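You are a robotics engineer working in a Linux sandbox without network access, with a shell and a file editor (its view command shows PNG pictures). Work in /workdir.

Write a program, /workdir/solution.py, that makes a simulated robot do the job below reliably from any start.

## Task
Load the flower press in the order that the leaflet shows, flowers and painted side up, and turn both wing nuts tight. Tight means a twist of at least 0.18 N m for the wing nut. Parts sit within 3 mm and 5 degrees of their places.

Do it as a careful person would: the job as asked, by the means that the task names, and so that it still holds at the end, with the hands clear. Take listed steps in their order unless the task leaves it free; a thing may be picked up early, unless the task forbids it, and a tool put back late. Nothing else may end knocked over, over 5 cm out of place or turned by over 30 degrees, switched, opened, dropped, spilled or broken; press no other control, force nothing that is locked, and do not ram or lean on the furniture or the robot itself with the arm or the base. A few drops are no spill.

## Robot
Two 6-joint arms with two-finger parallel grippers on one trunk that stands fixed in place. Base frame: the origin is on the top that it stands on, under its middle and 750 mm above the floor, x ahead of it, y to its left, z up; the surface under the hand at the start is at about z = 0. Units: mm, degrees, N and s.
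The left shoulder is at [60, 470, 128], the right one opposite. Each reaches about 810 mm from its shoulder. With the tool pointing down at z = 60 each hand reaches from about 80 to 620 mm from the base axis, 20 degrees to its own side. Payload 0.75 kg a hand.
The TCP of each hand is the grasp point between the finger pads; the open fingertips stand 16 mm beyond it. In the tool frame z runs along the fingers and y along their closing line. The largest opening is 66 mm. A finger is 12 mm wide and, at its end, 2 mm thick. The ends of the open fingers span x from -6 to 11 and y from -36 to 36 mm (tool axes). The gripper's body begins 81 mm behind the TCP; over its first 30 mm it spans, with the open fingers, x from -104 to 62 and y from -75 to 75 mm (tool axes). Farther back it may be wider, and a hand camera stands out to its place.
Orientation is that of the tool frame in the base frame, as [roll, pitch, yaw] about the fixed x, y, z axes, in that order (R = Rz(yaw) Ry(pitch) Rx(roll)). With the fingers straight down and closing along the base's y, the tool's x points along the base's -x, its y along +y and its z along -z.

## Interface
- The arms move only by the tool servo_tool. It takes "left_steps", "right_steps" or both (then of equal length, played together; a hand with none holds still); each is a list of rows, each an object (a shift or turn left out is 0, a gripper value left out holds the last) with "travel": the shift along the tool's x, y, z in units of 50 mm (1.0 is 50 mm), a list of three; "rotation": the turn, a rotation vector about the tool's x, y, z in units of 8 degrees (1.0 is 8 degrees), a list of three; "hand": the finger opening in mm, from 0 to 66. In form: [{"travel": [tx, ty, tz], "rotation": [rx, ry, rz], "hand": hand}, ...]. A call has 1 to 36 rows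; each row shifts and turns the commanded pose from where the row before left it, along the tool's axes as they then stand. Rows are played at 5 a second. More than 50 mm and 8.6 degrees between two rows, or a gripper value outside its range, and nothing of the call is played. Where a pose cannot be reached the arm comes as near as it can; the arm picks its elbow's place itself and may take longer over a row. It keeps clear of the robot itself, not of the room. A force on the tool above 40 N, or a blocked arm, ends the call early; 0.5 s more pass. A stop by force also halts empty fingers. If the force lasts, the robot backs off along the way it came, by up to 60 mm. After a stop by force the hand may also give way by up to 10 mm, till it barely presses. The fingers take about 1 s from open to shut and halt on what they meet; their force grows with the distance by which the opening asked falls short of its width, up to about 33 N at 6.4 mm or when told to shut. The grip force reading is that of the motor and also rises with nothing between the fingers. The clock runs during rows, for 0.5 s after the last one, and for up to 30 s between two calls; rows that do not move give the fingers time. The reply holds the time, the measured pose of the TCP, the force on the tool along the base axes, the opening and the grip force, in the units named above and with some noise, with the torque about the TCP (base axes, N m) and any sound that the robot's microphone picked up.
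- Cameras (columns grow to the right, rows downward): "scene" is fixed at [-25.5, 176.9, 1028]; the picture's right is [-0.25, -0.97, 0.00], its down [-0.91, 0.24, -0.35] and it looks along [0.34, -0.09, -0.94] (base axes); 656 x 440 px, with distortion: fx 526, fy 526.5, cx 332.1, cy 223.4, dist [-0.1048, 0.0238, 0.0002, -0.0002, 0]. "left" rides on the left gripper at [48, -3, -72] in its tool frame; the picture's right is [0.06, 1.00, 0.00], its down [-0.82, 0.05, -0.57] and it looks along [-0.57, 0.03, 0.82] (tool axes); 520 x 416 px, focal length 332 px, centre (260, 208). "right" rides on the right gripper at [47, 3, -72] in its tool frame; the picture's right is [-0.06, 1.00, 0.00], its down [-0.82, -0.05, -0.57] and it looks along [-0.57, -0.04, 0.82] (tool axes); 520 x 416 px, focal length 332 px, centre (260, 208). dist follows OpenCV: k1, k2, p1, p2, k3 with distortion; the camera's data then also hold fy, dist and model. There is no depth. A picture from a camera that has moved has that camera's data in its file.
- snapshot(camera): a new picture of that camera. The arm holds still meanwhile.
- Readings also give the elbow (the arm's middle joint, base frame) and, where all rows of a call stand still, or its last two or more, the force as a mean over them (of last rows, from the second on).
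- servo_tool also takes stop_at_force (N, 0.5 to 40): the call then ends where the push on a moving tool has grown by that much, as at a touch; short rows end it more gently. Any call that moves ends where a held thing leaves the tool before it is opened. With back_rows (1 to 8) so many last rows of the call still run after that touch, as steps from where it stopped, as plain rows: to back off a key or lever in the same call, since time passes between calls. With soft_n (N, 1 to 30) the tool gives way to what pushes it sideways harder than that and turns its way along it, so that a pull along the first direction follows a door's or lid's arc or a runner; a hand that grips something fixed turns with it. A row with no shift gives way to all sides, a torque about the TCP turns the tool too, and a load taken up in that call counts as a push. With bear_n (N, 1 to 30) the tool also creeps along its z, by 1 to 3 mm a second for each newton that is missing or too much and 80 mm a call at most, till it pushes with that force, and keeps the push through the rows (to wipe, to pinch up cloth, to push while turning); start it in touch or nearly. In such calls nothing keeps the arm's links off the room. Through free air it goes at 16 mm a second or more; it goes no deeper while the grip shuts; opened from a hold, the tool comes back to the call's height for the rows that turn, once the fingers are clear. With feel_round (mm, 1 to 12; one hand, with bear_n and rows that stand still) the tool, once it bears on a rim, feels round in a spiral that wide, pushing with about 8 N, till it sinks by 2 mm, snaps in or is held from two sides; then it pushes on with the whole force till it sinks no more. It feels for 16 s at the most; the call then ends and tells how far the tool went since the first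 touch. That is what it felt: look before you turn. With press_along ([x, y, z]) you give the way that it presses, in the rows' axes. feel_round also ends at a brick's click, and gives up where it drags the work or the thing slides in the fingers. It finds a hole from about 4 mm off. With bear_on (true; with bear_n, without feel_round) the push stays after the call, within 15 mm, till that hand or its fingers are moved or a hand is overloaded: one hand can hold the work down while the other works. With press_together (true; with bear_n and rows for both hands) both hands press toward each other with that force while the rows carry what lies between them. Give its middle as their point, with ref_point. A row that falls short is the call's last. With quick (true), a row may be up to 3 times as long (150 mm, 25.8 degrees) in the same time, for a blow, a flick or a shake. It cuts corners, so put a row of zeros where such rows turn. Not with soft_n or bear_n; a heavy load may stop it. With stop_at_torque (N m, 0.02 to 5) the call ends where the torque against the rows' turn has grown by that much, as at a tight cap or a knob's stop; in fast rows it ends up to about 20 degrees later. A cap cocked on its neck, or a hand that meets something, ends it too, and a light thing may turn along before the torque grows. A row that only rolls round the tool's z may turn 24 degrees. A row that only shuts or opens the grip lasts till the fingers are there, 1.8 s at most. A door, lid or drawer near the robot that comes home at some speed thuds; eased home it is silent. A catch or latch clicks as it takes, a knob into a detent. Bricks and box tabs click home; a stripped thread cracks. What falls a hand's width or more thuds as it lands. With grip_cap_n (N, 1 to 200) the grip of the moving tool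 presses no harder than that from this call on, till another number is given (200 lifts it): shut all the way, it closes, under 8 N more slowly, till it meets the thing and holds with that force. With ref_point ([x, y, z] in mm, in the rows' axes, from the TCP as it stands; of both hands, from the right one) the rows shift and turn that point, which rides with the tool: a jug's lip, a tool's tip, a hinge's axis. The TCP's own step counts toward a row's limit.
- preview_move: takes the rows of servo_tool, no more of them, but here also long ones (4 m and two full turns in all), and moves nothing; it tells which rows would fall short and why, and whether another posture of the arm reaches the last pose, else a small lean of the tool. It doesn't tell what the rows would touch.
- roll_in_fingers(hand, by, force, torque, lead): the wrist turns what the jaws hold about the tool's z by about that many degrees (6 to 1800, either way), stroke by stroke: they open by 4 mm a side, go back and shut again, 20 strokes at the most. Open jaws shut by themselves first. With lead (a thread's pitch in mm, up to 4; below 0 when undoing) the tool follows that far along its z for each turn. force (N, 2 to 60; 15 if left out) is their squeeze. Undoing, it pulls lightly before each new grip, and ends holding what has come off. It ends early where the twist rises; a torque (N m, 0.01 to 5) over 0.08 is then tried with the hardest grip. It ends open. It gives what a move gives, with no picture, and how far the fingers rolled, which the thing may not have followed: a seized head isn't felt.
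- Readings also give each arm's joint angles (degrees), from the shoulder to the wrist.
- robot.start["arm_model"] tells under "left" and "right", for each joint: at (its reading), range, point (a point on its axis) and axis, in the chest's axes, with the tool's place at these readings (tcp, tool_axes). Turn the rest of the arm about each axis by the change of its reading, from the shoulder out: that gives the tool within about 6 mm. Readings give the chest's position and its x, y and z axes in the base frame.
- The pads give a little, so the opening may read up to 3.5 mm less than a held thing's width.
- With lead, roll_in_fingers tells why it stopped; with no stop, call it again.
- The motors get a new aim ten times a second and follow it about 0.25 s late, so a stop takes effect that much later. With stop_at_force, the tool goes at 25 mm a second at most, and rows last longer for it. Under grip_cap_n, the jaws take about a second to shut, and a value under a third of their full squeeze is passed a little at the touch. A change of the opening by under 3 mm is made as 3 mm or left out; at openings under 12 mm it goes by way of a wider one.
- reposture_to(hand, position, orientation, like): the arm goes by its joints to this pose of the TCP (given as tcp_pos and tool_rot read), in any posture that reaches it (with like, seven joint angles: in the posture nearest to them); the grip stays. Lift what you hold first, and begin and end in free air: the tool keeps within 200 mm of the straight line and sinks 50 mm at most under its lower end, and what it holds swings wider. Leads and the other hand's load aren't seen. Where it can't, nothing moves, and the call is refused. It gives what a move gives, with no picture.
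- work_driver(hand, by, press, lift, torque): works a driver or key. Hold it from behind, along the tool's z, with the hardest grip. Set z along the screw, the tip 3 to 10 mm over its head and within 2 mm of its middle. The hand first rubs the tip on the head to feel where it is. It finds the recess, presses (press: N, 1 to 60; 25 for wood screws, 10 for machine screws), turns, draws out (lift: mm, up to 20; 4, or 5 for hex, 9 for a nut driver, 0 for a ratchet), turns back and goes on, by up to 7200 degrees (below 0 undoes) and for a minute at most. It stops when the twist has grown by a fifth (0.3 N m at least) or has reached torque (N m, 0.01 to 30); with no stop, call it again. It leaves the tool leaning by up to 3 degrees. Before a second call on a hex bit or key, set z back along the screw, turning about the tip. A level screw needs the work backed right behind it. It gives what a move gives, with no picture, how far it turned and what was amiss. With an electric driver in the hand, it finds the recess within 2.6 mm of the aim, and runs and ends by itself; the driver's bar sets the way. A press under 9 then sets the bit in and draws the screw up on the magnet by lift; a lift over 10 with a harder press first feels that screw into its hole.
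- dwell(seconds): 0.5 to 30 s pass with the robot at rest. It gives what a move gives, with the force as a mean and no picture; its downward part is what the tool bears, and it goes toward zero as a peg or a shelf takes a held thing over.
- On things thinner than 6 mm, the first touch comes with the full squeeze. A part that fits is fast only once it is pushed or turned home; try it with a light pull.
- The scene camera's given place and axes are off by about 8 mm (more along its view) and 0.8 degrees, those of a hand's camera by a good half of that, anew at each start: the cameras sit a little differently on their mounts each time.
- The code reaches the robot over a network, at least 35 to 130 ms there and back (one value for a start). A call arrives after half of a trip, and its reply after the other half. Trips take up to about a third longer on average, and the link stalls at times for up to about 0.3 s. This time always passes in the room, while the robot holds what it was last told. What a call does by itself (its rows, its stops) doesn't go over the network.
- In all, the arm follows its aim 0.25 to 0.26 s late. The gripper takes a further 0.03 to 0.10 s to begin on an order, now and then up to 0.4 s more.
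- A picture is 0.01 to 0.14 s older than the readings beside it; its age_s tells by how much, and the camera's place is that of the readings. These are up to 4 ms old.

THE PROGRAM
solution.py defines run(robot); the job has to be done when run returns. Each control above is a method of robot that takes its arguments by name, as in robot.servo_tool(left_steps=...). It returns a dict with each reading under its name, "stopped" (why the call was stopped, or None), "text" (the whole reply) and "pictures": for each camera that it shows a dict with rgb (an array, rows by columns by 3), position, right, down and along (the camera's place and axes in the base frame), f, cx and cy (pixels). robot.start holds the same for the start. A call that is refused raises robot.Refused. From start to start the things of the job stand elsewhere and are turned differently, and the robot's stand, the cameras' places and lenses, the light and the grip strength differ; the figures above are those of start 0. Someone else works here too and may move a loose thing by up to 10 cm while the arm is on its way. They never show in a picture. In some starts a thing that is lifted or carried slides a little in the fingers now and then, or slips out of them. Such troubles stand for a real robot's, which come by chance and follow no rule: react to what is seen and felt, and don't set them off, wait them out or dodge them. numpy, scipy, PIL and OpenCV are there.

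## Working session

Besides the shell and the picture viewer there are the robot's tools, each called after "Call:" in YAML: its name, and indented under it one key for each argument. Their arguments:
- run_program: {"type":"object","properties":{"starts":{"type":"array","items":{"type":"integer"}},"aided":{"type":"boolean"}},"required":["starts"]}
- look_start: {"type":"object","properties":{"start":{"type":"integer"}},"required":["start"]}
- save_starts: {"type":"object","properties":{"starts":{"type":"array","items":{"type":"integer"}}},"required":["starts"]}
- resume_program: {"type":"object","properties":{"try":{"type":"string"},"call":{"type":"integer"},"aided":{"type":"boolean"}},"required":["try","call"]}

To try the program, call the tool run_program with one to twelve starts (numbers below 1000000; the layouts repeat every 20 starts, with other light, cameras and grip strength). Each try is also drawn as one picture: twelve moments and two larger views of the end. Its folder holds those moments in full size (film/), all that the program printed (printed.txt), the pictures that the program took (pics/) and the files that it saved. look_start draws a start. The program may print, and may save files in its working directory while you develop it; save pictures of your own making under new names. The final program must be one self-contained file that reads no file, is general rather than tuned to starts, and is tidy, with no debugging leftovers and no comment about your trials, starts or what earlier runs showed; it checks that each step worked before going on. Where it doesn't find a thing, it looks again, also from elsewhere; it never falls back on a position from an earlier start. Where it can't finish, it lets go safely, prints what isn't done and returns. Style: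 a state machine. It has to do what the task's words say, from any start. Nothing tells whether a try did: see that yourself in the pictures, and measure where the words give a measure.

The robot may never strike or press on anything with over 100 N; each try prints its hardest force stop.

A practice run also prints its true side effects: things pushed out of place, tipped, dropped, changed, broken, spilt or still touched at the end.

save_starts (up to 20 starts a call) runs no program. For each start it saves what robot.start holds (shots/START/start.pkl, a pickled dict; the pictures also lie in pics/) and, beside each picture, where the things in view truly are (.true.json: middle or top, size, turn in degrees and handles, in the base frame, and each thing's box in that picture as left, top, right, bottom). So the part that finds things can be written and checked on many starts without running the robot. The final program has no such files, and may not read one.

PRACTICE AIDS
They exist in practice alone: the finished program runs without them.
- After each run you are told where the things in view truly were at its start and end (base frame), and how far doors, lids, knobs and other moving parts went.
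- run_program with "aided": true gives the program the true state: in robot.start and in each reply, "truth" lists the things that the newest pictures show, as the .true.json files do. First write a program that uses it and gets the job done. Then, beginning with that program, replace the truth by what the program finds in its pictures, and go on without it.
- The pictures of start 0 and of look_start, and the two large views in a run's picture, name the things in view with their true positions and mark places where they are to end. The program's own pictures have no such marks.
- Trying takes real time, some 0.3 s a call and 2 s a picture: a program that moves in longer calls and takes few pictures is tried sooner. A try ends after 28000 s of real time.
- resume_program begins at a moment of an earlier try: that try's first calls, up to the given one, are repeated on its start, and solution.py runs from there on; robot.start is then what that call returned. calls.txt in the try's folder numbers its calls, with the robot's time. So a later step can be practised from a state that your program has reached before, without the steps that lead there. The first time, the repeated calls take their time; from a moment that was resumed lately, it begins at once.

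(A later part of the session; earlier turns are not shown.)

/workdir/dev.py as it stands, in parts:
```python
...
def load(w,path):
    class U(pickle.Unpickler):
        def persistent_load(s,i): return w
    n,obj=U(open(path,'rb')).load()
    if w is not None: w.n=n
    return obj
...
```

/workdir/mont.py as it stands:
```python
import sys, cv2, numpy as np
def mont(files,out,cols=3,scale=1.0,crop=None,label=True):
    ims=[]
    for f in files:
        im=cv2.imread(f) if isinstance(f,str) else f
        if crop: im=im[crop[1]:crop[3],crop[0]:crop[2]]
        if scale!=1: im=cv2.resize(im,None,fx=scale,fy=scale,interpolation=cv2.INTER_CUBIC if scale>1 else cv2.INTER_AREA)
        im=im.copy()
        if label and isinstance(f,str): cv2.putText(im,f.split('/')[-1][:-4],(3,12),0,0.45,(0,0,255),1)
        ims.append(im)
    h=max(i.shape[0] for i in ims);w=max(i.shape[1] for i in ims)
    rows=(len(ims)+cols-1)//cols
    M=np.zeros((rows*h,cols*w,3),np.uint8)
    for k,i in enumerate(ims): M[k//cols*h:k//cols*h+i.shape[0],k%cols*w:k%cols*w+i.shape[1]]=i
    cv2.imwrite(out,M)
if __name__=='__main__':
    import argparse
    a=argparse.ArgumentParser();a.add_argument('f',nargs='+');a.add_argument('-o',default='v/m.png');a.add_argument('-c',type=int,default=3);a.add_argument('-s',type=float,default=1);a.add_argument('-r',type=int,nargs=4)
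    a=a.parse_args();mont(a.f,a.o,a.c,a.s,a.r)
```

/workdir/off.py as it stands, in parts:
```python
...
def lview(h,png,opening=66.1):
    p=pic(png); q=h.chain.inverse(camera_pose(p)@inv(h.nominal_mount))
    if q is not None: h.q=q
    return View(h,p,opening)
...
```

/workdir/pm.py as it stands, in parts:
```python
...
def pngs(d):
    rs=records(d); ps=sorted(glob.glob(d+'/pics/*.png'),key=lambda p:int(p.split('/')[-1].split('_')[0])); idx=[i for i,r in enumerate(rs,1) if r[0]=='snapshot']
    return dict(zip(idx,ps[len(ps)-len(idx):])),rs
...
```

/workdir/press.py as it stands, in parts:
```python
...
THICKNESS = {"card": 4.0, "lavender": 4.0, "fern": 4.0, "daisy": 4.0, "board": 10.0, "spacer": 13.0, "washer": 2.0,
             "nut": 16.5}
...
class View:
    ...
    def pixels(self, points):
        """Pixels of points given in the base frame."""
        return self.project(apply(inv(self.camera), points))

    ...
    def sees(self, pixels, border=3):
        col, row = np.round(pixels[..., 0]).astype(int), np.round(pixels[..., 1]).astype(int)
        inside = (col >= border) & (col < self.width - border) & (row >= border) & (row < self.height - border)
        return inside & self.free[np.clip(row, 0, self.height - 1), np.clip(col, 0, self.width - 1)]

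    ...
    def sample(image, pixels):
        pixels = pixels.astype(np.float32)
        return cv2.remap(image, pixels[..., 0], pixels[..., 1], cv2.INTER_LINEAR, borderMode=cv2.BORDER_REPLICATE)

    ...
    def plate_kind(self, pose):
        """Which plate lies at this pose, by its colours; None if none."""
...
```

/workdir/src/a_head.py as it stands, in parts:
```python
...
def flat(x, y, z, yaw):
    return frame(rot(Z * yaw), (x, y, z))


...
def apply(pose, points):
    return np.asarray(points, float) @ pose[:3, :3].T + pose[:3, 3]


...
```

```bash
cd /workdir && sed -n '/STATE fit_part (.fern/,/STATE fit_part (.card/p' runs/046_start32/out.txt | cut -c1-200 | head -60; sed -n '/STATE fit_part (.washer., -1/,/STATE check_base/p' runs/046_start32/out.txt | cut -c1-200 | head -12
```

```text
STATE fit_part ('fern', 0) t 361 call 174 real 519 [273.51  -2.69   7.06] [([277.0, -3.0, 41.0], 7.0, 0)]
  plate [ 242.23 -320.75   18.58   90.03    0.02] [ 0.21 -0.8   0.58] 0.97 105.0 None
TROUBLE 432 call 214 fit_part no loose fern is to be seen None
STATE check_base ('fern', 0) t 437 call 217 real 614 [273.51  -2.69   7.06] [([277.0, -3.0, 41.0], 7.0, 0)]
STATE fetch_base ('fern', 0) t 440 call 219 real 616 [272.83  -2.39   7.28] [([277.0, -3.0, 41.0], 7.0, 0)]
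STATE study ('fern', 0) t 440 call 219 real 616 [272.83  -2.39   7.28] [([277.0, -3.0, 41.0], 7.0, 0)]
STATE check_part ('fern', 0) t 440 call 219 real 616 [272.83  -2.39   7.28] [([277.0, -3.0, 41.0], 7.0, 0)]
  ringcheck fern 0.87 125.0 card [ 0.91  0.32 -1.46]
  ringcheck fern 0.69 95.0 card [-0.21  0.16  0.13]
  ringcheck fern 0.76 93.0 card [ 0.98 -0.37 -1.06]
STATE fit_part ('fern', 0) t 448 call 225 real 626 [273.27  -2.73   6.94] [([277.0, -3.0, 41.0], 7.0, 0)]
  plate [ 242.2  -320.78   18.33   90.03    0.02] [ 0.69 -0.71  0.28] 0.96 119.0 None
TROUBLE 511 call 265 fit_part no loose fern is to be seen None
STATE check_base ('fern', 0) t 518 call 268 real 711 [273.27  -2.73   6.94] [([277.0, -3.0, 41.0], 7.0, 0)]
STATE fetch_base ('fern', 0) t 520 call 270 real 715 [272.68  -2.36   7.27] [([277.0, -3.0, 41.0], 7.0, 0)]
STATE study ('fern', 0) t 520 call 270 real 715 [272.68  -2.36   7.27] [([277.0, -3.0, 41.0], 7.0, 0)]
STATE check_part ('fern', 0) t 520 call 270 real 715 [272.68  -2.36   7.27] [([277.0, -3.0, 41.0], 7.0, 0)]
  ringcheck fern 0.88 126.0 card [ 1.02  0.35 -1.67]
  ringcheck fern 0.66 91.0 card [-0.21  0.2   0.05]
  ringcheck fern 0.69 87.0 card [ 0.64 -0.02 -1.02]
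STATE fit_part ('fern', 0) t 528 call 276 real 725 [273.26  -2.38   6.96] [([277.0, -3.0, 41.0], 7.0, 0)]
  plate [ 242.24 -320.77   18.47   90.03    0.02] [ 0.05 -1.25  0.2 ] 0.95 109.0 fern
  close [ 0.74 -0.07  0.09] 0.94 83.0
  grasp 553 0.78 63.0 [ 2.22 -0.3   5.37] 51.1
  hover 570 [ 0.39 -0.55 -1.86  0.01] held [ 2.22 -0.3   5.37  0.18  0.51  0.08]
  near 572 -3.841866628802933
  sunk 574 6.276657929262228 [-1.6, -0.8, 0.9]
  sunk 577 16.02372798051124 [-4.3, -7.9, -2.6]
  end [17.41 14.68] 0.89 72.0 [ 2.35 -0.3   5.43  0.08  0.34  0.1 ]
STATE check_part ('fern', 0) t 582 call 301 real 811 [273.35  -2.24   6.94] [([277.0, -1.0, 41.0], 7.0, 0)]
  ringcheck fern 0.93 83.0 None [0.65 0.04 1.65]
  ringcheck fern 0.93 124.0 None [1.1  0.19 1.55]
  ringcheck fern 0.87 112.0 None [0.44 0.41 0.9 ]
  ringcheck fern 0.81 46.0 None [4.97 0.2  1.29]
  ringcheck fern 0.91 126.0 None [ 0.86 -0.28  2.09]
  ringcheck fern 0.88 114.0 None [0.4  0.   1.24]
TROUBLE 605 call 316 check_part the fern is not in its place None
STATE check_base ('fern', 0) t 610 call 319 real 839 [273.51  -1.44   7.17] [([277.0, -1.0, 41.0], 7.0, 0)]
STATE fetch_base ('fern', 0) t 612 call 321 real 842 [272.9   -1.24   7.2 ] [([277.0, -1.0, 41.0], 7.0, 0)]
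STATE study ('fern', 0) t 612 call 321 real 842 [272.9   -1.24   7.2 ] [([277.0, -1.0, 41.0], 7.0, 0)]
STATE check_part ('fern', 0) t 612 call 321 real 842 [272.9   -1.24   7.2 ] [([277.0, -1.0, 41.0], 7.0, 0)]
  ringcheck fern 0.88 126.0 None [0.87 0.26 0.65]
  ringcheck fern 0.95 123.0 None [ 1.21 -0.15  1.52]
  ringcheck fern 0.87 113.0 None [ 0.52 -0.04  1.31]
STATE fit_part ('fern', 0) t 618 call 326 real 848 [273.3   -1.39   7.16] [([277.0, -1.0, 41.0], 7.0, 0)]
  plate [ 263.67  -19.76   17.73 -172.81   42.55] [-12.14  -2.07   0.21] 0.56 76.0 fern
  plate [ 275.2    -1.74   32.88 -172.68    5.06] [ 1.77 12.43 14.88] 0.86 95.0 fern
  close [-0.31 -0.25 -0.13] 0.86 82.0
  grasp 696 0.78 68.0 [2.69 0.41 8.14] 51.1
  hover 704 [-0.68 -0.37  0.43  0.08] held [ 2.69  0.41  8.14  0.17  0.04 -0.29]
  near 705 -4.657293793348188
  sunk 707 -4.37772163693181 [-5.5, 13.2, 9.3]
  sunk 710 8.749094633481334 [-1.5, 4.1, 1.0]
  end [-4.72 21.16] 0.93 78.0 [  3.26  -0.33   7.63   5.72 -11.4   -0.09]
  grasp 714 0.95 80.0 [ 3.37 -0.31  7.62] 51.5
  hover 737 [ 0.23 -0.34 -1.26  0.08] held [  3.37  -0.31   7.62   5.77 -11.55  -0.35]
  near 739 -4.555867262744016
  sunk 741 8.950254252565841 [-3.7, 8.2, 0.1]
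  end [9.24 8.51] 0.91 77.0 [ 3.58 -0.35  7.59  5.71 -8.06 -0.31]
STATE check_part ('fern', 0) t 746 call 388 real 1058 [273.75  -1.69   7.91] [([279.0, -2.0, 41.0], 8.0, 0)]
STATE fit_part ('washer', -1) t 1060 call 566 real 1480 [273.83  -2.75   8.56] [([279.0, -2.0, 41.0], 8.0, 0)]
  ring [ 245.48 -449.63   14.45    0.      0.29] 0.97 163.0 [[247.0, -450.0, 15.0], [346.0, 8.0, 67.0]]
TROUBLE 1086 call 579 fit_part the washer was missed None
STATE check_base ('washer', -1) t 1096 call 583 real 1517 [273.83  -2.75   8.56] [([279.0, -2.0, 41.0], 8.0, 0)]
STATE fit_part ('washer', -1) t 1104 call 590 real 1525 [275.63  -2.6    8.54] [([279.0, -2.0, 41.0], 8.0, 0)]
TROUBLE 1165 call 635 fit_part no loose washer is to be seen None
STATE check_base ('washer', -1) t 1170 call 638 real 1580 [275.63  -2.6    8.54] [([279.0, -2.0, 41.0], 8.0, 0)]
STATE fit_part ('washer', -1) t 1179 call 645 real 1587 [275.34  -2.36   8.56] [([279.0, -2.0, 41.0], 8.0, 0)]
TROUBLE 1240 call 690 fit_part no loose washer is to be seen None
STATE check_base ('washer', -1) t 1245 call 693 real 1638 [275.34  -2.36   8.56] [([279.0, -2.0, 41.0], 8.0, 0)]
STATE fit_part ('washer', -1) t 1254 call 700 real 1645 [275.4   -2.47   8.54] [([279.0, -2.0, 41.0], 8.0, 0)]
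TROUBLE 1318 call 745 fit_part no loose washer is to be seen None
```

```bash
cd /workdir && sed -n 1,330p src/b_view.py
```

```text
# ---------------------------------------------------------------- outlines
# An outline is, for an eye given in the thing's frame: edge points, outward normals and tangents.

def join(*outlines):
    return tuple(np.vstack(parts) for parts in zip(*outlines))


def level_edge(points, normals):
    return points, normals, np.cross(Z, normals)


def slab_outline(eye, length, width, height):
    """The silhouette of a slab with round corners whose top is at z = 0."""
    xs, ys = np.linspace(6 - length / 2, length / 2 - 6, 40), np.linspace(6 - width / 2, width / 2 - 6, 16)
    points = np.array([(x, s * width / 2, 0) for s in (1, -1) for x in xs]
                      + [(s * length / 2, y, 0) for s in (1, -1) for y in ys])
    normals = np.array([Y * s for s in (1, -1) for _ in xs] + [X * s for s in (1, -1) for _ in ys])
    points[((eye - points) * normals).sum(1) > 0, 2] = -height
    return level_edge(points, normals)


def circle_outline(centre, radius, count=16, eye=None, side=0):
    """A level circle; with an eye, only its near (side 1) or far (side -1) part."""
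    angles = np.arange(count) * 2 * np.pi / count
    normals = np.c_[np.cos(angles), np.sin(angles), 0 * angles]
    if side:
        normals = normals[side * (normals @ (eye - centre) - radius) > 0]
    return level_edge(centre + radius * normals, normals)


def rod_outline(eye, centre, radius, low, high, count):
    """The two flanks of an upright cylinder."""
    way = eye[:2] - centre[:2]
    middle, half = np.arctan2(way[1], way[0]), np.arccos(min(1.0, radius / (np.linalg.norm(way) + 1e-6)))
    normals = np.repeat([[np.cos(a), np.sin(a), 0] for a in (middle + half, middle - half)], count, 0)
    points = np.r_[centre[:2], 0] + radius * normals + np.outer(np.tile(np.linspace(low, high, count), 2), Z)
    return points, normals, np.tile(Z, (2 * count, 1))


def plate_outline(kind):
    def outline(eye):
        return join(slab_outline(eye, PLATE_LENGTH, PLATE_WIDTH, THICKNESS[kind]),
                    circle_outline(X * HOLE_X, HOLE_R), circle_outline(-X * HOLE_X, HOLE_R))
    return outline


def ring_outline(kind):
    """A spacer or a washer whose top is at z = 0."""
    radius, height, bevel = RING_RADIUS[kind], THICKNESS[kind], RING_BEVEL[kind]

    def outline(eye):
        parts = [circle_outline(-bevel * Z, radius, 56, eye, -1), circle_outline((bevel - height) * Z, radius, 56, eye, 1)]
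        if kind == "spacer":
            return join(*parts, circle_outline(0 * Z, HOLE_R, 20))
        if np.hypot(*eye[:2]) > 0.3 * eye[2] and eye[2] < 120:
            parts.append(circle_outline(0 * Z, radius - bevel, 56, eye, 1))
        return join(*parts, circle_outline(0 * Z, HOLE_R, 28, eye, 1), circle_outline(-height * Z, HOLE_R, 28, eye, -1))
    return outline


def nut_bodies():
    """The corners of a wing nut's hub and of both its wings."""
    rim = circle_outline(0 * Z, HUB_R, 20)[0]
    wing = np.array([(x, y, z) for y, z in WING for x in (WING_HALF, -WING_HALF)])
    return [np.vstack([rim + Z * (0.3 - THICKNESS["nut"]), rim + Z * (HUB_TOP - 0.3)]), wing, wing * [1, -1, 1]]


def nut_outline(eye, bodies=nut_bodies()):
    """The silhouette of a wing nut."""
    ahead = unit(Z * NUT_MIDDLE - eye)
    side = unit(np.cross(ahead, X if abs(ahead[0]) < 0.7 else Y))
    axes = np.array([side, np.cross(ahead, side)])

    def seen(points):
        return (points - eye) @ axes.T / ((points - eye) @ ahead)[:, None] * np.linalg.norm(eye)

    hulls = [body[cv2.convexHull(seen(body).astype(np.float32), returnPoints=False).ravel()] for body in bodies]
    parts = []
    for hull in hulls:
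        edges = np.roll(hull, -1, 0) - hull
        ends = np.r_[0, np.cumsum(np.linalg.norm(edges @ axes.T, axis=1))]
        along = np.arange(0.5, ends[-1], 1.3)
        edge = np.searchsorted(ends, along) - 1
        points = hull[edge] + ((along - ends[edge]) / np.diff(ends)[edge])[:, None] * edges[edge]
        normals, outside = unit(np.cross(edges[edge], ahead)), np.ones(len(points), bool)
        for other in hulls:
            if other is not hull:
                corners = seen(other)
                inward = unit(np.roll(corners, -1, 0) - corners)[:, ::-1] * [-1, 1]
                outside &= ((seen(points)[:, None] - corners) * inward).sum(2).min(1) < -0.4
        parts.append((points[outside], normals[outside], unit(edges[edge])[outside]))
    return join(*parts)


def wings_outline(eye):
    """What shows of a wing nut while fingers hold its hub."""
    outline = nut_outline(eye)
    return tuple(part[abs(outline[0][:, 1]) > HUB_R + 1.7] for part in outline)


def behind_box(eye, points, low, high):
    """Which points a box hides from the eye."""
    ray = points - eye + 1e-9
    a, b = (np.asarray(low) - eye) / ray, (np.asarray(high) - eye) / ray
    enter, leave = np.minimum(a, b).max(1), np.maximum(a, b).min(1)
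    return (enter < leave) & (enter < 1) & (leave > 0)


def base_outline(stack, covered=(0.0, 0.0)):
    """The base under plates of this height; covered tells how far other parts reach up each bolt beyond that."""
    def outline(eye):
        parts, top = [slab_outline(eye, BASE_LENGTH, BASE_WIDTH, BASE_SIDE)], BOLT_TOP - BASE_TOP
        for x, extra in zip((HOLE_X, -HOLE_X), covered):
            low = stack + extra + 4
            if low < top - 3:
                parts.append(rod_outline(eye, X * x, BOLT_R, low, top - 2, max(4, int((top - low) / 3))))
                parts.append(circle_outline(np.array([x, 0, top - 0.4]), BOLT_R - 0.1, 24, eye, -1))
        points, normals, tangents = join(*parts)
        half = np.array([PLATE_LENGTH / 2 + 3, PLATE_WIDTH / 2 + 3, 0])
        keep = ~behind_box(eye, points, -half, half + Z * (stack + 1)) | (stack == 0)
        return points[keep], normals[keep], tangents[keep]
    return outline


def finger_outline(opening):
    def outline(eye):
        parts = []
        for s in (1, -1):
            corners = (FINGER + Y * opening / 2) * [1, s, 1]
            for a, b, count, normal in ((0, 1, 14, X), (2, 3, 10, -Y * s), (3, 4, 16, -Y * s)):
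                along = np.linspace(0.1, 0.9, count)[:, None]
                parts.append((corners[a] + along * (corners[b] - corners[a]), np.tile(normal, (count, 1)),
                              np.tile(unit(corners[b] - corners[a]), (count, 1))))
        return join(*parts)
    return outline


# ---------------------------------------------------------------- pictures

# Colours as log(red / green) and log(blue / green) against the table, with how far they may stray.
COLOURS = {
    "tan": (0.135, -0.23, 0.085, 0.125), "tray": (-0.2, -0.16, 0.11, 0.11), "pink": (0.1, 0.04, 0.06, 0.06),
    "blue": (-0.16, 0.12, 0.1, 0.075), "teal": (-0.75, 0.04, 0.5, 0.13), "purple": (0.14, 0.33, 0.16, 0.22),
    "plain": (0.0, 0.0, 0.055, 0.065), "brass": (0.28, -1.2, 0.3, 0.72), "steel": (0.0, 0.06, 0.08, 0.12),
}


class Fit:
    """An outline laid onto a picture: its pose, how well the edges agree, and how firmly they fix the pose."""

    def __init__(self, pose, share=0.0, count=0, firmness=None):
        self.pose, self.share, self.count, self.firmness = pose, share, count, firmness

    def good(self, share=0.62, count=40):
        return self.share >= share and self.count >= count


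def fit_outline(sights, outline, pose, spread, reaches=(6, 4, 3, 2, 2), prior=None):
    """Refines a pose on the edges of one or more views; it stays within about spread of the prior.

    Each sight is a view and the transform that takes the pose into that view's camera frame.
    """
    prior = pose if prior is None else prior
    x, spread = untwist(inv(prior) @ pose), np.asarray(spread, float)
    for reach in reaches:
        traces, found = [], []
        for view, into in sights:
            points, pixels, across = view.trace(outline, into @ prior @ twist(x))
            if len(points) < 10:
                return Fit(prior)
            offset, strength = view.edges(pixels, across, reach)
            traces.append((view, into @ prior, points, pixels + offset[:, None] * across, across))
            found = np.r_[found, strength > 1.0]

        def misses(x):
            return np.concatenate([((view.project(apply(start @ twist(x), points)) - targets) * across).sum(1)
                                   for view, start, points, targets, across in traces])

        for _ in range(3):
            weight = found / (1 + (misses(x) / (0.3 * reach)) ** 2) / max(0.7, reach / 4)
            x, normal = gauss_newton(lambda x: np.r_[weight * misses(x), x / spread], x, 1)
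    agree = found * (np.abs(misses(x)) < 0.45 * max(2, reaches[-1]))
    return Fit(prior @ twist(x), agree.mean(), agree.sum(), normal - np.diag(spread ** -2.0))


def triangulate(views, outline, pose, spread, reaches):
    """Refines a pose in the base frame on several views at once."""
    return fit_outline([(view, inv(view.camera)) for view in views], outline, pose, spread, reaches)


class View:
    """One picture from a hand's camera, evened out in brightness and colour."""

    def __init__(self, arm, picture, opening):
        self.arm, self.opening = arm, opening
        self.f = picture["f"]
        self.centre = np.array([picture["cx"], picture["cy"]]) - 0.5
        self.q = arm.chain.inverse(camera_pose(picture) @ inv(arm.nominal_mount), arm.q)
        self.raw = picture["rgb"]
        self.height, self.width = self.raw.shape[:2]
        self.develop()

    def develop(self):
        self.free = self.free_of_fingers()
        rgb = self.raw.astype(np.float32) + 1
        clipped = np.clip((rgb.min(2, keepdims=True) - 235) / 20, 0, 1)
        rgb = rgb / (self.arm.white * (1 - clipped) + clipped).astype(np.float32)
        self.rgb = rgb / np.float32(np.percentile(rgb.max(2)[self.free], 80) / 0.82)
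        lab = cv2.cvtColor(np.clip(self.rgb / 1.15, 0, 1), cv2.COLOR_RGB2Lab) * np.float32([0.65, 1.1, 1.1])
        self.lab = cv2.GaussianBlur(lab, (0, 0), 0.7)
        smooth = cv2.GaussianBlur(self.rgb, (0, 0), 0.9) + 0.01
        self.red, self.blue = np.log(smooth[..., 0] / smooth[..., 1]), np.log(smooth[..., 2] / smooth[..., 1])
        self.bright = smooth.max(2)

    @property
    def tool(self):
        return self.arm.true_pose(self.q)

    @property
    def camera(self):
        return self.tool @ self.arm.mount

    def project(self, points):
        """Pixels of points given in the camera's frame."""
        return points[..., :2] / np.maximum(points[..., 2:], 1.0) * self.f + self.centre

    def pixels(self, points):
        """Pixels of points given in the base frame."""
        return self.project(apply(inv(self.camera), points))

    def on_level(self, pixels, z):
        """Where the rays through these pixels meet the height z."""
        camera = self.camera
        offsets = (np.asarray(pixels, float) - self.centre) / self.f
        rays = np.concatenate([offsets, np.ones_like(offsets[..., :1])], -1) @ camera[:3, :3].T
        return camera[:3, 3] + rays * ((z - camera[2, 3]) / np.minimum(rays[..., 2:], -1e-3))

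    def free_of_fingers(self):
        mask = np.zeros((self.height, self.width), np.uint8)
        for s in (1, -1):
            root = FINGER[3] + 1.9 * (FINGER[4] - FINGER[3])
            corners = np.vstack([FINGER[0] + Y * 70, FINGER, root, root + Y * 70]) + Y * self.opening / 2
            pixels = self.project(apply(inv(self.arm.mount), corners * [1, s, 1]))
            cv2.fillPoly(mask, [np.round(pixels).astype(np.int32)], 1)
        return cv2.dilate(mask, np.ones((7, 7), np.uint8)) == 0

    def sees(self, pixels, border=3):
        col, row = np.round(pixels[..., 0]).astype(int), np.round(pixels[..., 1]).astype(int)
        inside = (col >= border) & (col < self.width - border) & (row >= border) & (row < self.height - border)
        return inside & self.free[np.clip(row, 0, self.height - 1), np.clip(col, 0, self.width - 1)]

    def colour(self, name):
        red, blue, red_range, blue_range = COLOURS[name]
        near = ((self.red - red) / red_range) ** 2 + ((self.blue - blue) / blue_range) ** 2 < 1
        return near & (self.bright > (0.15 if name == "brass" else 0.3)) & self.free

    @staticmethod
    def sample(image, pixels):
        pixels = pixels.astype(np.float32)
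        return cv2.remap(image, pixels[..., 0], pixels[..., 1], cv2.INTER_LINEAR, borderMode=cv2.BORDER_REPLICATE)

    def trace(self, outline, pose):
        """The visible points of an outline at this pose in the camera's frame, their pixels and their normals."""
        points, normals, tangents = outline(inv(pose)[:3, 3])
        seen = apply(pose, points)
        pixels = self.project(seen)
        across = unit((self.project(apply(pose, points + 0.1 * tangents)) - pixels)[:, ::-1] * [1, -1])
        across *= np.sign(((self.project(apply(pose, points + 0.1 * normals)) - pixels) * across).sum(1))[:, None]
        keep = self.sees(pixels) & (seen[:, 2] > 20)
        return points[keep], pixels[keep], across[keep]

    def edges(self, pixels, across, reach):
        """How far the likeliest edge lies along each normal, and its strength."""
        steps = np.arange(-reach - 1, reach + 1.01, 0.5)
        along = across[:, ::-1] * [1, -1]
        line = pixels[:, None] + steps[:, None] * across[:, None]
        profile = sum(self.sample(self.lab, line + k * along[:, None]) for k in (-1, 0, 1)) / 3
        slope = np.linalg.norm(profile[:, 2:] - profile[:, :-2], axis=2)
        steps, inner = steps[2:-2], slope[:, 1:-1]
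        peaks = (inner >= slope[:, 2:]) & (inner >= slope[:, :-2]) & self.sees(line[:, 2:-2], 1)
        score = peaks * inner * np.exp(-0.5 * (steps / reach) ** 2)
        rows, best = np.arange(len(pixels)), score.argmax(1)
        a, b, c = slope[rows, best], slope[rows, best + 1], slope[rows, best + 2]
        return steps[best] + np.clip(0.25 * (a - c) / np.minimum(a - 2 * b + c, -1e-6), -0.5, 0.5), score.max(1)

    def slide(self, outline, pose, reach, swing, step=2.0):
        """Tries shifts and turns of a pose (camera frame) within its own plane for the best-matching edges."""
        points, pixels, across = self.trace(outline, pose)
        if len(points) < 10:
            return pose
        grid = np.arange(-reach, reach + 0.01, step)
        offsets = np.array([(x, y, 0) for x in grid for y in grid])
        best = (-1, pose)
        for angle in np.arange(-swing, swing + 0.01, step):
            tried = self.project(apply(pose, apply(turn(Z, angle), points) + offsets[:, None]))
            span = across * max(1.5, 0.6 * step * self.f / pose[2, 3])
            jump = np.linalg.norm(self.sample(self.lab, tried + span) - self.sample(self.lab, tried - span), axis=2)
            score = (np.minimum(jump, 14) * self.sees(tried)).sum(1)
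            if score.max() > best[0]:
                best = (score.max(), pose @ shift(*offsets[score.argmax()]) @ turn(Z, angle))
        return best[1]

    def fit(self, outline, pose, spread, reaches=(6, 4, 3, 2, 2), prior=None):
        """Refines a pose given in the camera's frame."""
        return fit_outline([(self, np.eye(4))], outline, pose, spread, reaches, prior)

    def locate(self, outline, pose, reach=0, swing=0):
        """Finds a thing that lies level near this pose (base frame)."""
        camera = self.camera
        seen = inv(camera) @ pose
        if reach:
            seen = self.slide(outline, seen, reach, swing)
        doubt = self.arm.doubt
        fit = self.fit(outline, seen, [8, 8, 0.6 * doubt, 0.2 * doubt, 0.2 * doubt, 6],
                       (12, 9, 6, 4, 3, 2, 2) if doubt > 2 else (7, 5, 3, 2, 2))
        fit.seen, fit.pose = fit.pose, camera @ fit.pose
        return fit

    def held(self, kind, held, spread):
        """The fit of a part between the fingers, near this pose in the tool's frame."""
        prior = inv(self.arm.mount) @ held
        if kind in RING_RADIUS:
            self.free = np.ones_like(self.free)
            outline, reaches = ring_outline(kind), (3, 2, 2)
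        else:
            outline, reaches = nut_outline if kind == "nut" else plate_outline(kind), (6, 4, 3, 2, 2)
        near = [shift(x) for x in (0, 1.2, -1.2, 2.5, -2.5, 4, -4)]
        near += [shift(x) @ turn(Y, s * spread[4]) for x in (0, 2, -2) for s in (1, -1)]
        fit = max((self.fit(outline, prior @ start, spread, reaches, prior) for start in near), key=lambda fit: fit.count)
```

```bash
cd /workdir && sed -n 330,600p src/b_view.py; cat off.py pm.py; sed -n 1,30p exp1.py
```

```text
        fit = max((self.fit(outline, prior @ start, spread, reaches, prior) for start in near), key=lambda fit: fit.count)
        if not fit.good(0.6, 20):
            slid = itertools.product((-6, -3, 0, 3, 6), (-9, -6, -3, 0, 3, 6, 9), (-20, -10, 0, 10, 20))
            fits = [self.fit(outline, prior @ shift(x, 0, z) @ turn(Y, pitch), spread, reaches) for x, z, pitch in slid]
            fit = max([fit] + [other for other in fits if other.good(0.7, 20)], key=lambda fit: fit.count)
        fit.pose = self.arm.mount @ fit.pose
        return fit

    def clutter(self, pose, length, width):
        """How much there is to see within a level box."""
        xs, ys = np.meshgrid(np.arange(-length / 2, length / 2 + 0.1), np.arange(-width / 2, width / 2 + 0.1))
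        patch = self.sample(self.lab, self.pixels(apply(pose, np.dstack([xs, ys, 0 * xs]))))
        return np.abs(np.gradient(patch, axis=(0, 1))).mean()

    def from_above(self, z, scale=2.5, reach=330.0):
        """A grid of points on the level z round the spot looked at, their pixels and which are visible."""
        middle = self.on_level(self.centre - [0, 60], z)
        steps = np.arange(-reach, reach, scale)
        grid = np.dstack([*np.meshgrid(middle[0] + steps, middle[1] + steps), np.full((len(steps),) * 2, z)])
        pixels = self.pixels(grid)
        steep = np.linalg.norm(grid[..., :2] - self.camera[:2, 3], axis=2) < 1.8 * (self.camera[2, 3] - z)
        return grid, pixels, self.sees(pixels) & steep

    def stencil(self, z, layers, period=180, most=4, scale=2.5):
        """Level poses at which coloured boxes match best.

        Each layer is (colour mask, weight, box, box cut out of it), a box being (middle x, length, width).
        """
        grid, pixels, visible = self.from_above(z, scale)
        steps = np.arange(-125, 125.1, scale)
        xs, ys = np.meshgrid(steps, steps)
        maps = [self.sample(layer[0].astype(np.float32), pixels) * visible for layer in layers]
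        visible = visible.astype(np.float32)
        best, best_yaw = np.full(visible.shape, -9.0), np.zeros(visible.shape)
        for yaw in range(0, period, 6):
            c, s = np.cos(np.radians(yaw)), np.sin(np.radians(yaw))
            u, v, score = c * xs + s * ys, c * ys - s * xs, 0
            for image, (_, weight, *boxes) in zip(maps, layers):
                inside = [(abs(u - x) <= length / 2) & (abs(v) <= width / 2) for x, length, width in boxes]
                kernel = (inside[0] & ~inside[1] if len(boxes) > 1 else inside[0]).astype(np.float32)
                kernel /= kernel.sum()
                cover = cv2.filter2D(visible, -1, kernel, borderType=cv2.BORDER_CONSTANT)
                share = cv2.filter2D(image, -1, kernel, borderType=cv2.BORDER_CONSTANT)
                score = score + weight * share / (0.3 + 0.7 * cover)
            best_yaw[score > best] = yaw
            best = np.maximum(best, score)
        found = []
        for _ in range(most):
            at = np.unravel_index(best.argmax(), best.shape)
            found.append((best[at], flat(*grid[at], best_yaw[at])))
            local = apply(inv(found[-1][1]), grid)
            best[(abs(local[..., 0]) < 100) & (abs(local[..., 1]) < 45)] = -9
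        return found

    def share(self, mask, pose, length, width):
        """The part of a level box's visible area that the mask covers, and the part that is visible."""
        xs, ys = np.meshgrid(np.linspace(-length / 2, length / 2, 41), np.linspace(-width / 2, width / 2, 15))
        pixels = self.pixels(apply(pose, np.dstack([xs, ys, 0 * xs])))
        visible = self.sees(pixels)
        return (self.sample(mask.astype(np.float32), pixels) * visible).sum() / max(1, visible.sum()), visible.mean()

    def plate_kind(self, pose):
        """Which plate lies at this pose, by its colours; None if none."""
        shares = {name: self.share(self.colour(name), pose, PLATE_LENGTH - 10, PLATE_WIDTH - 8)[0]
                  for name in ("tan", "pink", "blue", "teal", "purple", "plain")}
        if shares["purple"] > 0.03 and shares["plain"] > 0.35:
            return "lavender"
        for name, kind, least in (("tan", "card", 0.7), ("teal", "board", 0.4), ("blue", "daisy", 0.3),
                                  ("pink", "fern", 0.3)):
            if shares[name] > least:
                return kind
        return None

    def leaning_plate(self, kind, pose):
        """The best fit of a plate that is seen near this pose but need not lie level."""
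        outline, camera, fits = plate_outline(kind), self.camera, []
        for roll, pitch in itertools.product(range(-36, 37, 12), range(-16, 17, 8)):
            lean = turn(Y, pitch) @ turn(X, roll)
            z = max(pose[2, 3], THICKNESS[kind] + abs(lean[2, :2]) @ (PLATE_LENGTH, PLATE_WIDTH) / 2)
            start = inv(camera) @ flat(*self.on_level(self.pixels(pose[:3, 3]), z), heading(pose)) @ lean
            fits.append(self.fit(outline, self.slide(outline, start, 10, 6), (8, 8, 12, 6, 4, 6), (9, 6, 4, 3, 2, 2)))
        fit = max(fits, key=lambda fit: fit.count)
        fit.pose = camera @ fit.pose
        return fit

    def plates(self, kind, leaning=False):
        """Fits of all plates of this kind in view: on the tray's rails, lower down or, if asked for, leaning."""
        whole, around = (0, PLATE_LENGTH, PLATE_WIDTH), (0, PLATE_LENGTH + 24, PLATE_WIDTH + 24)
        if kind == "lavender":
            mask = self.colour("purple")
            body = mask | self.colour("plain")
            layers = [(mask, 1.2, (31, 50, 28)), (body, 0.4, whole), (body, -0.3, around, whole)]
        else:
            mask = self.colour({"card": "tan", "fern": "pink", "daisy": "blue", "board": "teal"}[kind])
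            layers = [(mask, 1, (0, PLATE_LENGTH, PLATE_WIDTH), (0, 110, 30)), (mask, -1, around, whole)]
        if mask.sum() < 100:
            return []
        fits = []
        for level in (RAIL_TOP, 0.0):
            z = level + THICKNESS[kind]
            for score, pose in self.stencil(z, layers, 360 if kind == "lavender" else 180, 4 if kind == "card" else 1):
                if score > 0.4 and all(apart(pose, other.pose) > 35 for other in fits):
                    fit = self.locate(plate_outline(kind), pose, 8, 6)
                    if leaning and not fit.good(count=50):
                        fit = self.leaning_plate(kind, pose)
                    if fit.good(count=50) and self.plate_kind(fit.pose) == kind:
                        fits.append(fit)
            if fits and kind != "card":
                break
        return fits

    def base(self, stack, covered):
        """The fit of the press's base, if it is in view."""
        mask, whole = self.colour("tan"), (0, BASE_LENGTH + 4, BASE_WIDTH + 4)
        around = (0, BASE_LENGTH + 34, BASE_WIDTH + 34)
        layers = [(mask, 1, whole, (0, PLATE_LENGTH, PLATE_WIDTH)), (mask | self.colour("tray"), -1, around, whole)]
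        for score, pose in self.stencil(BASE_TOP - 3, layers, most=2):
            if score > 0.35:
                fit = self.locate(base_outline(stack, covered), shift(z=3) @ pose, 10, 6)
                if fit.good():
                    return fit
        return None

    def rings(self, kind, z):
        """Fits of the spacers or washers in view whose tops lie at about this height."""
        grid, pixels, visible = self.from_above(z, 1.0, 230.0)
        lab, radius = self.sample(self.lab, pixels), RING_RADIUS[kind]
        tint = self.sample(self.colour("tan" if kind == "spacer" else "steel").astype(np.float32), pixels) * visible
        face, rim, bore = np.zeros((3, *visible.shape), np.float32)
        for angle in np.arange(12) * np.pi / 6:
            def at(image, distance):
                return np.roll(image, np.round(distance * np.array([np.sin(angle), np.cos(angle)])).astype(int), (0, 1))
            face += at(tint, 7) / 12
            rim += np.minimum(np.linalg.norm(at(lab, radius + 2.5) - at(lab, radius - 2.5), axis=2) / 9, 1) / 12
            bore += np.minimum(np.linalg.norm(at(lab, 6) - at(lab, 2), axis=2) / 12, 1) / 12
        score, fits = face * rim * bore, []
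        while score.max() > 0.3 and len(fits) < 6:
            spot = grid[np.unravel_index(score.argmax(), score.shape)]
            score[np.linalg.norm(grid - spot, axis=2) < 16] = 0
            fit = self.fit(ring_outline(kind), inv(self.camera) @ shift(*spot), (3, 3, 3, 1, 1, 1), (4, 3, 2, 2))
            fit.pose = self.camera @ fit.pose
            fits.append(fit)
        return fits

    def shows_plate(self, kind, pose):
        """Whether a plate lies at this pose; a card's edges hardly show against the base, so its colour has to do."""
        fit = self.locate(plate_outline(kind), pose, 6, 2)
        LOG.append((kind, round(fit.share, 2), fit.count, self.plate_kind(pose), (fit.pose - pose)[:3, 3]))  # dev
        if kind == "card":
            return self.plate_kind(pose) == kind
        return self.plate_kind(fit.pose) == kind and fit.good(0.55) and np.linalg.norm((fit.pose - pose)[:3, 3]) < 7

    def shows_ring(self, kind, pose):
        """Whether a spacer or a washer sits level on a bolt at this pose."""
        outline = ring_outline(kind)
        start = self.camera @ self.slide(outline, inv(self.camera) @ pose, 7.5, 0, 1.5)
        fit = triangulate([self], outline, start, (2, 2, 1.5, 1, 1, 0.1), (7, 5, 4, 3))
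        pixels = self.pixels(apply(fit.pose, [circle_outline(0 * Z, radius, 24)[0] for radius in (6, 7, 8, 9)]))
        red, blue = (np.median(self.sample(image, pixels)) for image in (self.red, self.blue))
        LOG.append((kind, round(fit.share, 2), fit.count, round(red, 2), round(blue, 2), (fit.pose - pose)[:3, 3]))  # dev
        return fit.good(0.55, 25) and apart(fit.pose, pose) < 8.5 and red > -0.2 and (blue < -0.1) == (kind == "spacer")

    def brassiness(self):
        """From 0 to 1, how much each pixel looks like brass; a glaring highlight may be."""
        yellow = np.clip((-self.blue - 0.3) / 0.3, 0, 1) * (self.red > -0.08) * (self.bright > 0.12)
        return np.maximum(yellow, 0.6 * np.clip((self.bright - 1.0) / 0.1, 0, 1)).astype(np.float32)

    def brass_spots(self, z):
        """Places at this height where there is about a nut's worth of brass."""
        grid, pixels, visible = self.from_above(z, 2.0, 260.0)
        brass = self.sample(self.colour("brass").astype(np.float32), pixels) * visible
        amount = 4 * cv2.filter2D(brass, -1, cv2.getStructuringElement(cv2.MORPH_ELLIPSE, (25, 25)).astype(np.float32))
        spots = []
        while amount.max() > 45 and len(spots) < 5:
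            near = np.linalg.norm(grid - grid[np.unravel_index(amount.argmax(), amount.shape)], axis=2) < 25
            spots.append(np.average(grid[near], 0, brass[near] + 1e-6))
            amount[np.linalg.norm(grid - spots[-1], axis=2) < 42] = 0
        return spots

    def nut_guesses(self, outline, poses, plane, most=8):
        """Those of these poses, shifted within a plane, in which a nut's silhouette best matches the brass."""
        image, into, guesses = cv2.GaussianBlur(self.brassiness(), (0, 0), 1.0), inv(self.camera), []
        grid, middle = np.arange(-12, 12.1, 1.5), apply(poses[0], Z * NUT_MIDDLE)
        offsets = np.array([(a, b) for a in grid for b in grid]) @ plane
        moved = self.pixels(middle + offsets) - self.pixels(middle)
        for pose in poses:
            _, pixels, across = self.trace(outline, into @ pose)
            tried = pixels + moved[:, None]
            if len(pixels) > 20:
                score = (self.sample(image, tried - 2.5 * across) - self.sample(image, tried + 2.5 * across)).sum(1)
                guesses.append((score.max() / (len(pixels) + 30), shift(*offsets[score.argmax()]) @ pose))
        return [pose for _, pose in sorted(guesses, key=lambda guess: -guess[0])[:most]]


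def locate_nut(views, outline, poses, plane, spread):
    """The best fit of a wing nut that is in about one of these poses, give or take a shift within a plane."""
    guesses = views[0].nut_guesses(outline, poses, plane)
    fits = [triangulate(views, outline, pose, spread, (9, 6, 4, 3, 3, 2)) for pose in guesses]
    return max(fits, key=lambda fit: fit.share, default=Fit(None))


# ---------------------------------------------------------------- the leaflet

# How strongly a panel that shows each plate is tinted green, yellow, pink and blue.
DRAWN = {"card": (0.01, 0.33, 0.01, 0.01), "lavender": (0.0, 0.13, 0.02, 0.0), "fern": (0.0, 0.12, 0.14, 0.0),
         "daisy": (0.12, 0.13, 0.02, 0.07), "board": (0.42, 0.13, 0.0, 0.0)}


def stroke(y, height, length, slope=0.0):
    """Points along a line on the leaflet's sheet, given by its middle, in the leaflet's frame."""
    along = np.linspace(-length / 2, length / 2, 14)
    return apply(turn(Y, LEAFLET_LEAN), np.c_[0 * along, y + along, height + slope * along])


def locate_leaflet(views):
    """The leaflet's pose, found by its two drawings of the finished press, and how well they match (0 to 1)."""
    teal = np.vstack([stroke(-143, 38, 80), stroke(-143, 57, 80), stroke(-22, 53, 70, 0.25)])
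    brown = np.vstack([stroke(-143, 29, 100), stroke(-143, 66, 100), stroke(-15, 29, 80, 0.24)])
    paper = np.vstack([stroke(-143, 16, 100), stroke(-143, 79, 100), stroke(-15, 14, 80, 0.24)])
    layers = []
    for view in views:
        tints = [np.clip(-view.red / 0.3, 0, 1), np.clip(-view.blue / 0.35, 0, 1) * (view.red > 0)]
        layers += [(view, image.astype(np.float32), points)
                   for image, points in zip(tints + [1 - np.maximum(*tints)], (teal, brown, paper))]

    def search(middle, reach, step):
        xs, ys, yaws = (np.arange(m - r, m + r + 0.1, s) for m, r, s in zip(middle, reach, step))
        places, best = np.array([(x, y, 0) for x in xs for y in ys]), (-1, middle)
        for yaw in yaws:
            hits, seen = np.zeros((2, len(layers), len(places)))
            for i, (view, image, points) in enumerate(layers):
                pixels = view.pixels(apply(turn(Z, yaw), points) + places[:, None])
                visible = view.sees(pixels)
                hits[i], seen[i] = (view.sample(image, pixels) * visible).mean(1), visible.mean(1)
            hits, seen = (values.reshape(-1, 3, len(places)).sum(0) for values in (hits, seen))
            score = (hits / np.maximum(seen, 0.9)).prod(0) ** (1 / 3)
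            best = max(best, (score.max(), (*places[score.argmax(), :2], yaw)))
        return best

    score, (x, y, yaw) = search(search((550, 20, 0), (102, 228, 16), (6, 8, 8))[1], (9, 9, 6), (1.5, 1.5, 1))
    return flat(x, y, 0, yaw), score


def read_leaflet(views, leaflet):
    """The plates that panels 2 to 9 show, in order; None if a panel is not in view."""
    kinds, costs = ["card"] * 3 + list(DRAWN), []
    for panel in range(1, 9):
        y, height = 161 - 79.5 * (panel % 5), 218 - 85 * (panel // 5)
        patch, tints = apply(leaflet, [stroke(y, height + up, 50, 0.25) for up in np.arange(-22, 22.1, 1.5)]), []
        for view in views:
            if view.sees(view.pixels(patch)).all():
                rgb = view.sample(view.rgb, view.pixels(patch)).reshape(-1, 3)
                rgb = rgb / np.median(rgb[rgb.sum(1) >= np.percentile(rgb.sum(1), 75)], 0)
                red, blue = np.log(rgb[:, [0, 2]] / rgb[:, [1]]).T
                tints.append(np.percentile([-red, -blue, red + blue, blue], 90, axis=1))
        if not tints:
            return None
        costs.append([np.linalg.norm(np.mean(tints, 0) - DRAWN[kind]) for kind in kinds])
    return [kinds[column] for column in linear_sum_assignment(costs)[1]]
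LOG = []  # dev
"""offline helpers"""
import pickle, time, json, glob, numpy as np, cv2
import press as P
from press import *
from dev import load, draw, xyh
from mont import mont
np.set_printoptions(precision=2,suppress=True,linewidth=170)
class FakeRobot:
    def __init__(s,start): s.start=start
def pic(png):
    d=json.load(open(png[:-4]+'.json')); d['rgb']=cv2.imread(png)[...,::-1].copy(); return d
def lview(h,png,opening=66.1):
    p=pic(png); q=h.chain.inverse(camera_pose(p)@inv(h.nominal_mount))
    if q is not None: h.q=q
    return View(h,p,opening)
def last(): return sorted(glob.glob('/workdir/runs/*'))[-1]

class End(BaseException): pass
def records(d):
    out=[]
    with open(d+'/rec.pkl','rb') as f:
        while True:
            try: out.append(pickle.load(f))
            except EOFError: return out
class Replay:
    """gives back the recorded replies of a run, with its pictures"""
    class Refused(Exception): pass
    def __init__(s,d,n0=0):
        s.start=pickle.load(open(d+'/start.pkl','rb')); s.recs=records(d); s.i=0; s.n=n0; s.truth=s.start.get('truth'); s.t=0
        pngs=[p for p in sorted(glob.glob(d+'/pics/*.png'))]
        ns=sum(r[0]=='snapshot' for r in s.recs); s.pngs=pngs[len(pngs)-ns:]; s.k=0
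    def __getattr__(s,name):
        def g(**k):
            if s.i>=len(s.recs): raise End('recording over')
            n,a,r=s.recs[s.i]; s.i+=1; s.n+=1
            if n!=name: raise End(f'diverged at {s.n}: {name} for {n}')
            if isinstance(r,str): raise s.Refused(r)
            if name=='snapshot':
                s.png=s.pngs[s.k]; s.k+=1
                r['pictures'][a['camera']]['rgb']=cv2.imread(s.png)[...,::-1].copy()
            if r.get('truth'): s.truth=r['truth']
            s.t=r.get('time_s',s.t)
            return r
        return g
"""pm.py DIR call call ... : montage of the snapshots of those calls"""
import sys
from off import *
def pngs(d):
    rs=records(d); ps=sorted(glob.glob(d+'/pics/*.png'),key=lambda p:int(p.split('/')[-1].split('_')[0])); idx=[i for i,r in enumerate(rs,1) if r[0]=='snapshot']
    return dict(zip(idx,ps[len(ps)-len(idx):])),rs
if __name__=='__main__':
    m,rs=pngs(sys.argv[1])
    print(' '.join(m[int(a)] for a in sys.argv[2:]))
from dev import *
def pick(w,J,h,name,force=15,prot=4):
    kind=name[0]; p=h.things[name]; top=p[2,3]
    yaw=-h.sign*90+wrap(heading(p)+h.sign*90,180); p=flat(*p[:3,3],yaw)
    v=h.view_from(p[:3,3],yaw,200,20)
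    f=v.locate(plate_outline(kind),p,8,6); pr('plate',xyh(f.pose),f.share,f.count)
    p=levelled(f.pose,top,yaw)
    g=pointing_down(p[:3,3]+Z*(TIP_Z-THICKNESS[kind]-prot),heading(p))@shift(-TIP_X)
    h.move(shift(z=25)@g,step=25)
    t=w.t; ok=h.settle(g,(1,1.2,.6),3); pr('settle',ok,w.t-t,untwist(inv(g)@h.pose))
    rel=inv(h.pose)@p
    pr('grip',h.grip(0,force),J.link.reply[h.side+'_finger_force'],untwist(inv(g)@h.pose))
    h.move(shift(z=TRAVEL_Z-g[2,3])@g,rest=2)
    return rel
def in_hand(h,v,kind,rel,spread=(3,.7,2,.7,2,.7)):
    prior=inv(h.mount)@rel
    f=v.fit(plate_outline(kind),prior,spread,(12,8,5,3,2,2))
    return h.mount@f.pose,f
def rd(rel): return np.r_[rel[:3,3],rotvec(np.diag([-1.,1,-1])@rel[:3,:3])]
def in_hand2(h,v,kind,rel):
    prior=inv(h.mount)@rel
    f=v.fit(plate_outline(kind),prior,(2,.7,3,.7,2,.7),(5,4,3,2,2))
    return h.mount@f.pose,f
def remeasure(w,J,h,kind,rel,b,verbose=False):
    bs=[]
    for dy in (50,-50):
        above=shift(z=BOLT_TOP-BASE_TOP+THICKNESS[kind]+16)@b
        h.move(above@shift(y=dy)@inv(rel),rest=2)
        v=h.look(); rel,f=in_hand2(h,v,kind,rel)
        pts=v.project(apply(f.pose,[[87,28,0],[-87,28,0],[-87,-28,0],[87,-28,0]]))
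```

```bash
cd /workdir && cat > t54.py <<'E'
from off import *
import pm,sys,os
rows=[]
for d in sorted(glob.glob('runs/04[346]_start*'))+sorted(glob.glob('runs/033_start*')):
    m,rs=pm.pngs(d)
    cks=sorted(glob.glob(d+'/ck_*.pkl'),key=lambda p:int(p.split('_')[-1][:-4]))
    cks=[c for c in cks if 100<int(c.split('_')[-1][:-4])<200]
    if not cks: continue
    try: J=load(None,cks[0])
    except Exception as e: print(d,e); continue
    acc={}
    for c,png in m.items():
        if c>330: break
        r=rs[c-1][2]; side=rs[c-1][1]['camera']; h=J.left if side=='left' else J.right
        if not r.get('truth'): continue
        op=r.get(side+'_gripper_width',66)
        v=lview(h,png,op)
        ts=[t for t in r['truth'] if any(k in t['name'] for k in('blotter','corrugated','board')) and 'tray' not in t['name']]
        for t in ts:
            kind=[k for k in('lavender','fern','daisy','board','card') if k in t['name']][0]
            if t['tilt']>3 or t['centre'][2]>60: continue
            if any(np.hypot(*(np.array(u['centre'])-t['centre'])[:2])<40 and u['centre'][2]>t['centre'][2] for u in ts): continue
            pose=flat(*t['centre'][:2],t['centre'][2]+THICKNESS[kind]/2-1,t['yaw'])
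            xs,ys=np.meshgrid(np.linspace(-78,78,41),np.linspace(-20,20,15))
            px=v.pixels(apply(pose,np.dstack([xs,ys,0*xs]))); vis=v.sees(px)
            if vis.mean()<.7: continue
            red,blue,br=(np.median(v.sample(im,px)[vis]) for im in(v.red,v.blue,v.bright))
            acc.setdefault((side,kind),[]).append((red,blue,br,v.plate_kind(pose)==kind))
    print(d,'white',J.left.white,J.right.white)
    for k in sorted(acc):
        if k[0]=='right' or k[1]=='card':
            a=np.array(acc[k]); print('   ',k,len(a),np.median(a[:,:3],0).round(3).tolist(),'red',a[:,0].min().round(2),a[:,0].max().round(2),'blue',a[:,1].min().round(2),a[:,1].max().round(2),'ok',a[:,3].mean().round(2))
    rows.append((d,acc))
pickle.dump(rows,open('colours.pkl','wb'))
E
time python3 t54.py > v/col.txt 2>&1; grep -E "fern|white" v/col.txt | cut -c1-150
```

```text
runs/043_start21 white [1.02 1.   0.96] [1.05 1.   0.93]
    ('right', 'fern') 6 [0.09200000017881393, 0.09300000220537186, 0.8399999737739563] red 0.06 0.11 blue 0.09 0.1 ok 1.0
runs/043_start27 white [1.04 1.   0.92] [1.09 1.   0.9 ]
    ('right', 'fern') 5 [0.0820000022649765, 0.09099999815225601, 0.8230000138282776] red 0.05 0.09 blue 0.05 0.09 ok 1.0
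runs/044_start28 white [1.02 1.   0.97] [1.   1.   0.95]
    ('right', 'fern') 9 [0.06800000369548798, 0.08299999684095383, 0.7850000262260437] red 0.06 0.12 blue 0.08 0.09 ok 0.89
runs/044_start29 white [1.05 1.   0.92] [1.03 1.   0.95]
    ('right', 'fern') 5 [0.08699999749660492, 0.08500000089406967, 0.8169999718666077] red 0.09 0.1 blue 0.08 0.09 ok 1.0
runs/044_start30 white [1.04 1.   0.96] [1.   1.   0.96]
    ('right', 'fern') 5 [0.10700000077486038, 0.09200000017881393, 0.8240000009536743] red 0.1 0.11 blue 0.09 0.09 ok 1.0
runs/044_start31 white [0.88 1.   1.  ] [1.03 1.   0.93]
    ('right', 'fern') 8 [0.08799999952316284, 0.08799999952316284, 0.8270000219345093] red 0.08 0.1 blue 0.08 0.09 ok 1.0
runs/046_start32 white [1.03 1.   0.95] [0.98 1.   0.99]
    ('right', 'fern') 23 [-0.0, -0.0010000000474974513, 0.828000009059906] red -0.01 0.06 blue -0.02 0.06 ok 0.09
runs/046_start33 white [0.99 1.   0.98] [1.03 1.   0.95]
    ('right', 'fern') 8 [0.08900000154972076, 0.07699999958276749, 0.8349999785423279] red 0.06 0.1 blue 0.07 0.08 ok 1.0
runs/046_start34 white [1.02 1.   0.98] [1.03 1.   0.97]
    ('right', 'fern') 5 [0.05400000140070915, 0.0729999989271164, 0.828000009059906] red 0.03 0.07 blue 0.05 0.08 ok 0.8
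runs/046_start35 white [1.02 1.   0.98] [1.02 1.   0.99]
    ('right', 'fern') 3 [0.07999999821186066, 0.0729999989271164, 0.8360000252723694] red 0.07 0.08 blue 0.07 0.07 ok 1.0
runs/046_start36 white [1.05 1.   0.95] [1.   1.   0.99]
    ('right', 'fern') 7 [0.08799999952316284, 0.07400000095367432, 0.8209999799728394] red 0.08 0.1 blue 0.07 0.08 ok 1.0
runs/046_start37 white [1.02 1.   0.94] [0.99 1.   0.98]
    ('right', 'fern') 5 [0.07999999821186066, 0.09099999815225601, 0.8199999928474426] red 0.07 0.09 blue 0.09 0.09 ok 0.8
runs/033_start0 white [1.01 1.   0.96] [1.07 1.   0.93]
    ('right', 'fern') 5 [0.07199999690055847, 0.0820000022649765, 0.8330000042915344] red 0.07 0.09 blue 0.08 0.08 ok 1.0
runs/033_start12 white [1.   1.   0.95] [0.98 1.   0.95]
    ('right', 'fern') 5 [0.06800000369548798, 0.07699999958276749, 0.8330000042915344] red 0.0 0.08 blue 0.0 0.09 ok 0.8
runs/033_start13 white [1.04 1.   0.93] [1.02 1.   0.94]
    ('right', 'fern') 9 [0.09099999815225601, 0.09099999815225601, 0.8519999980926514] red 0.04 0.11 blue -0.07 0.1 ok 0.67
runs/033_start15 white [1.01 1.   0.95] [1.02 1.   0.94]
    ('right', 'fern') 4 [0.07800000160932541, 0.08500000089406967, 0.828000009059906] red 0.07 0.09 blue 0.08 0.09 ok 1.0
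real	1m9.842s
user	1m7.843s
sys	0m1.938s
```

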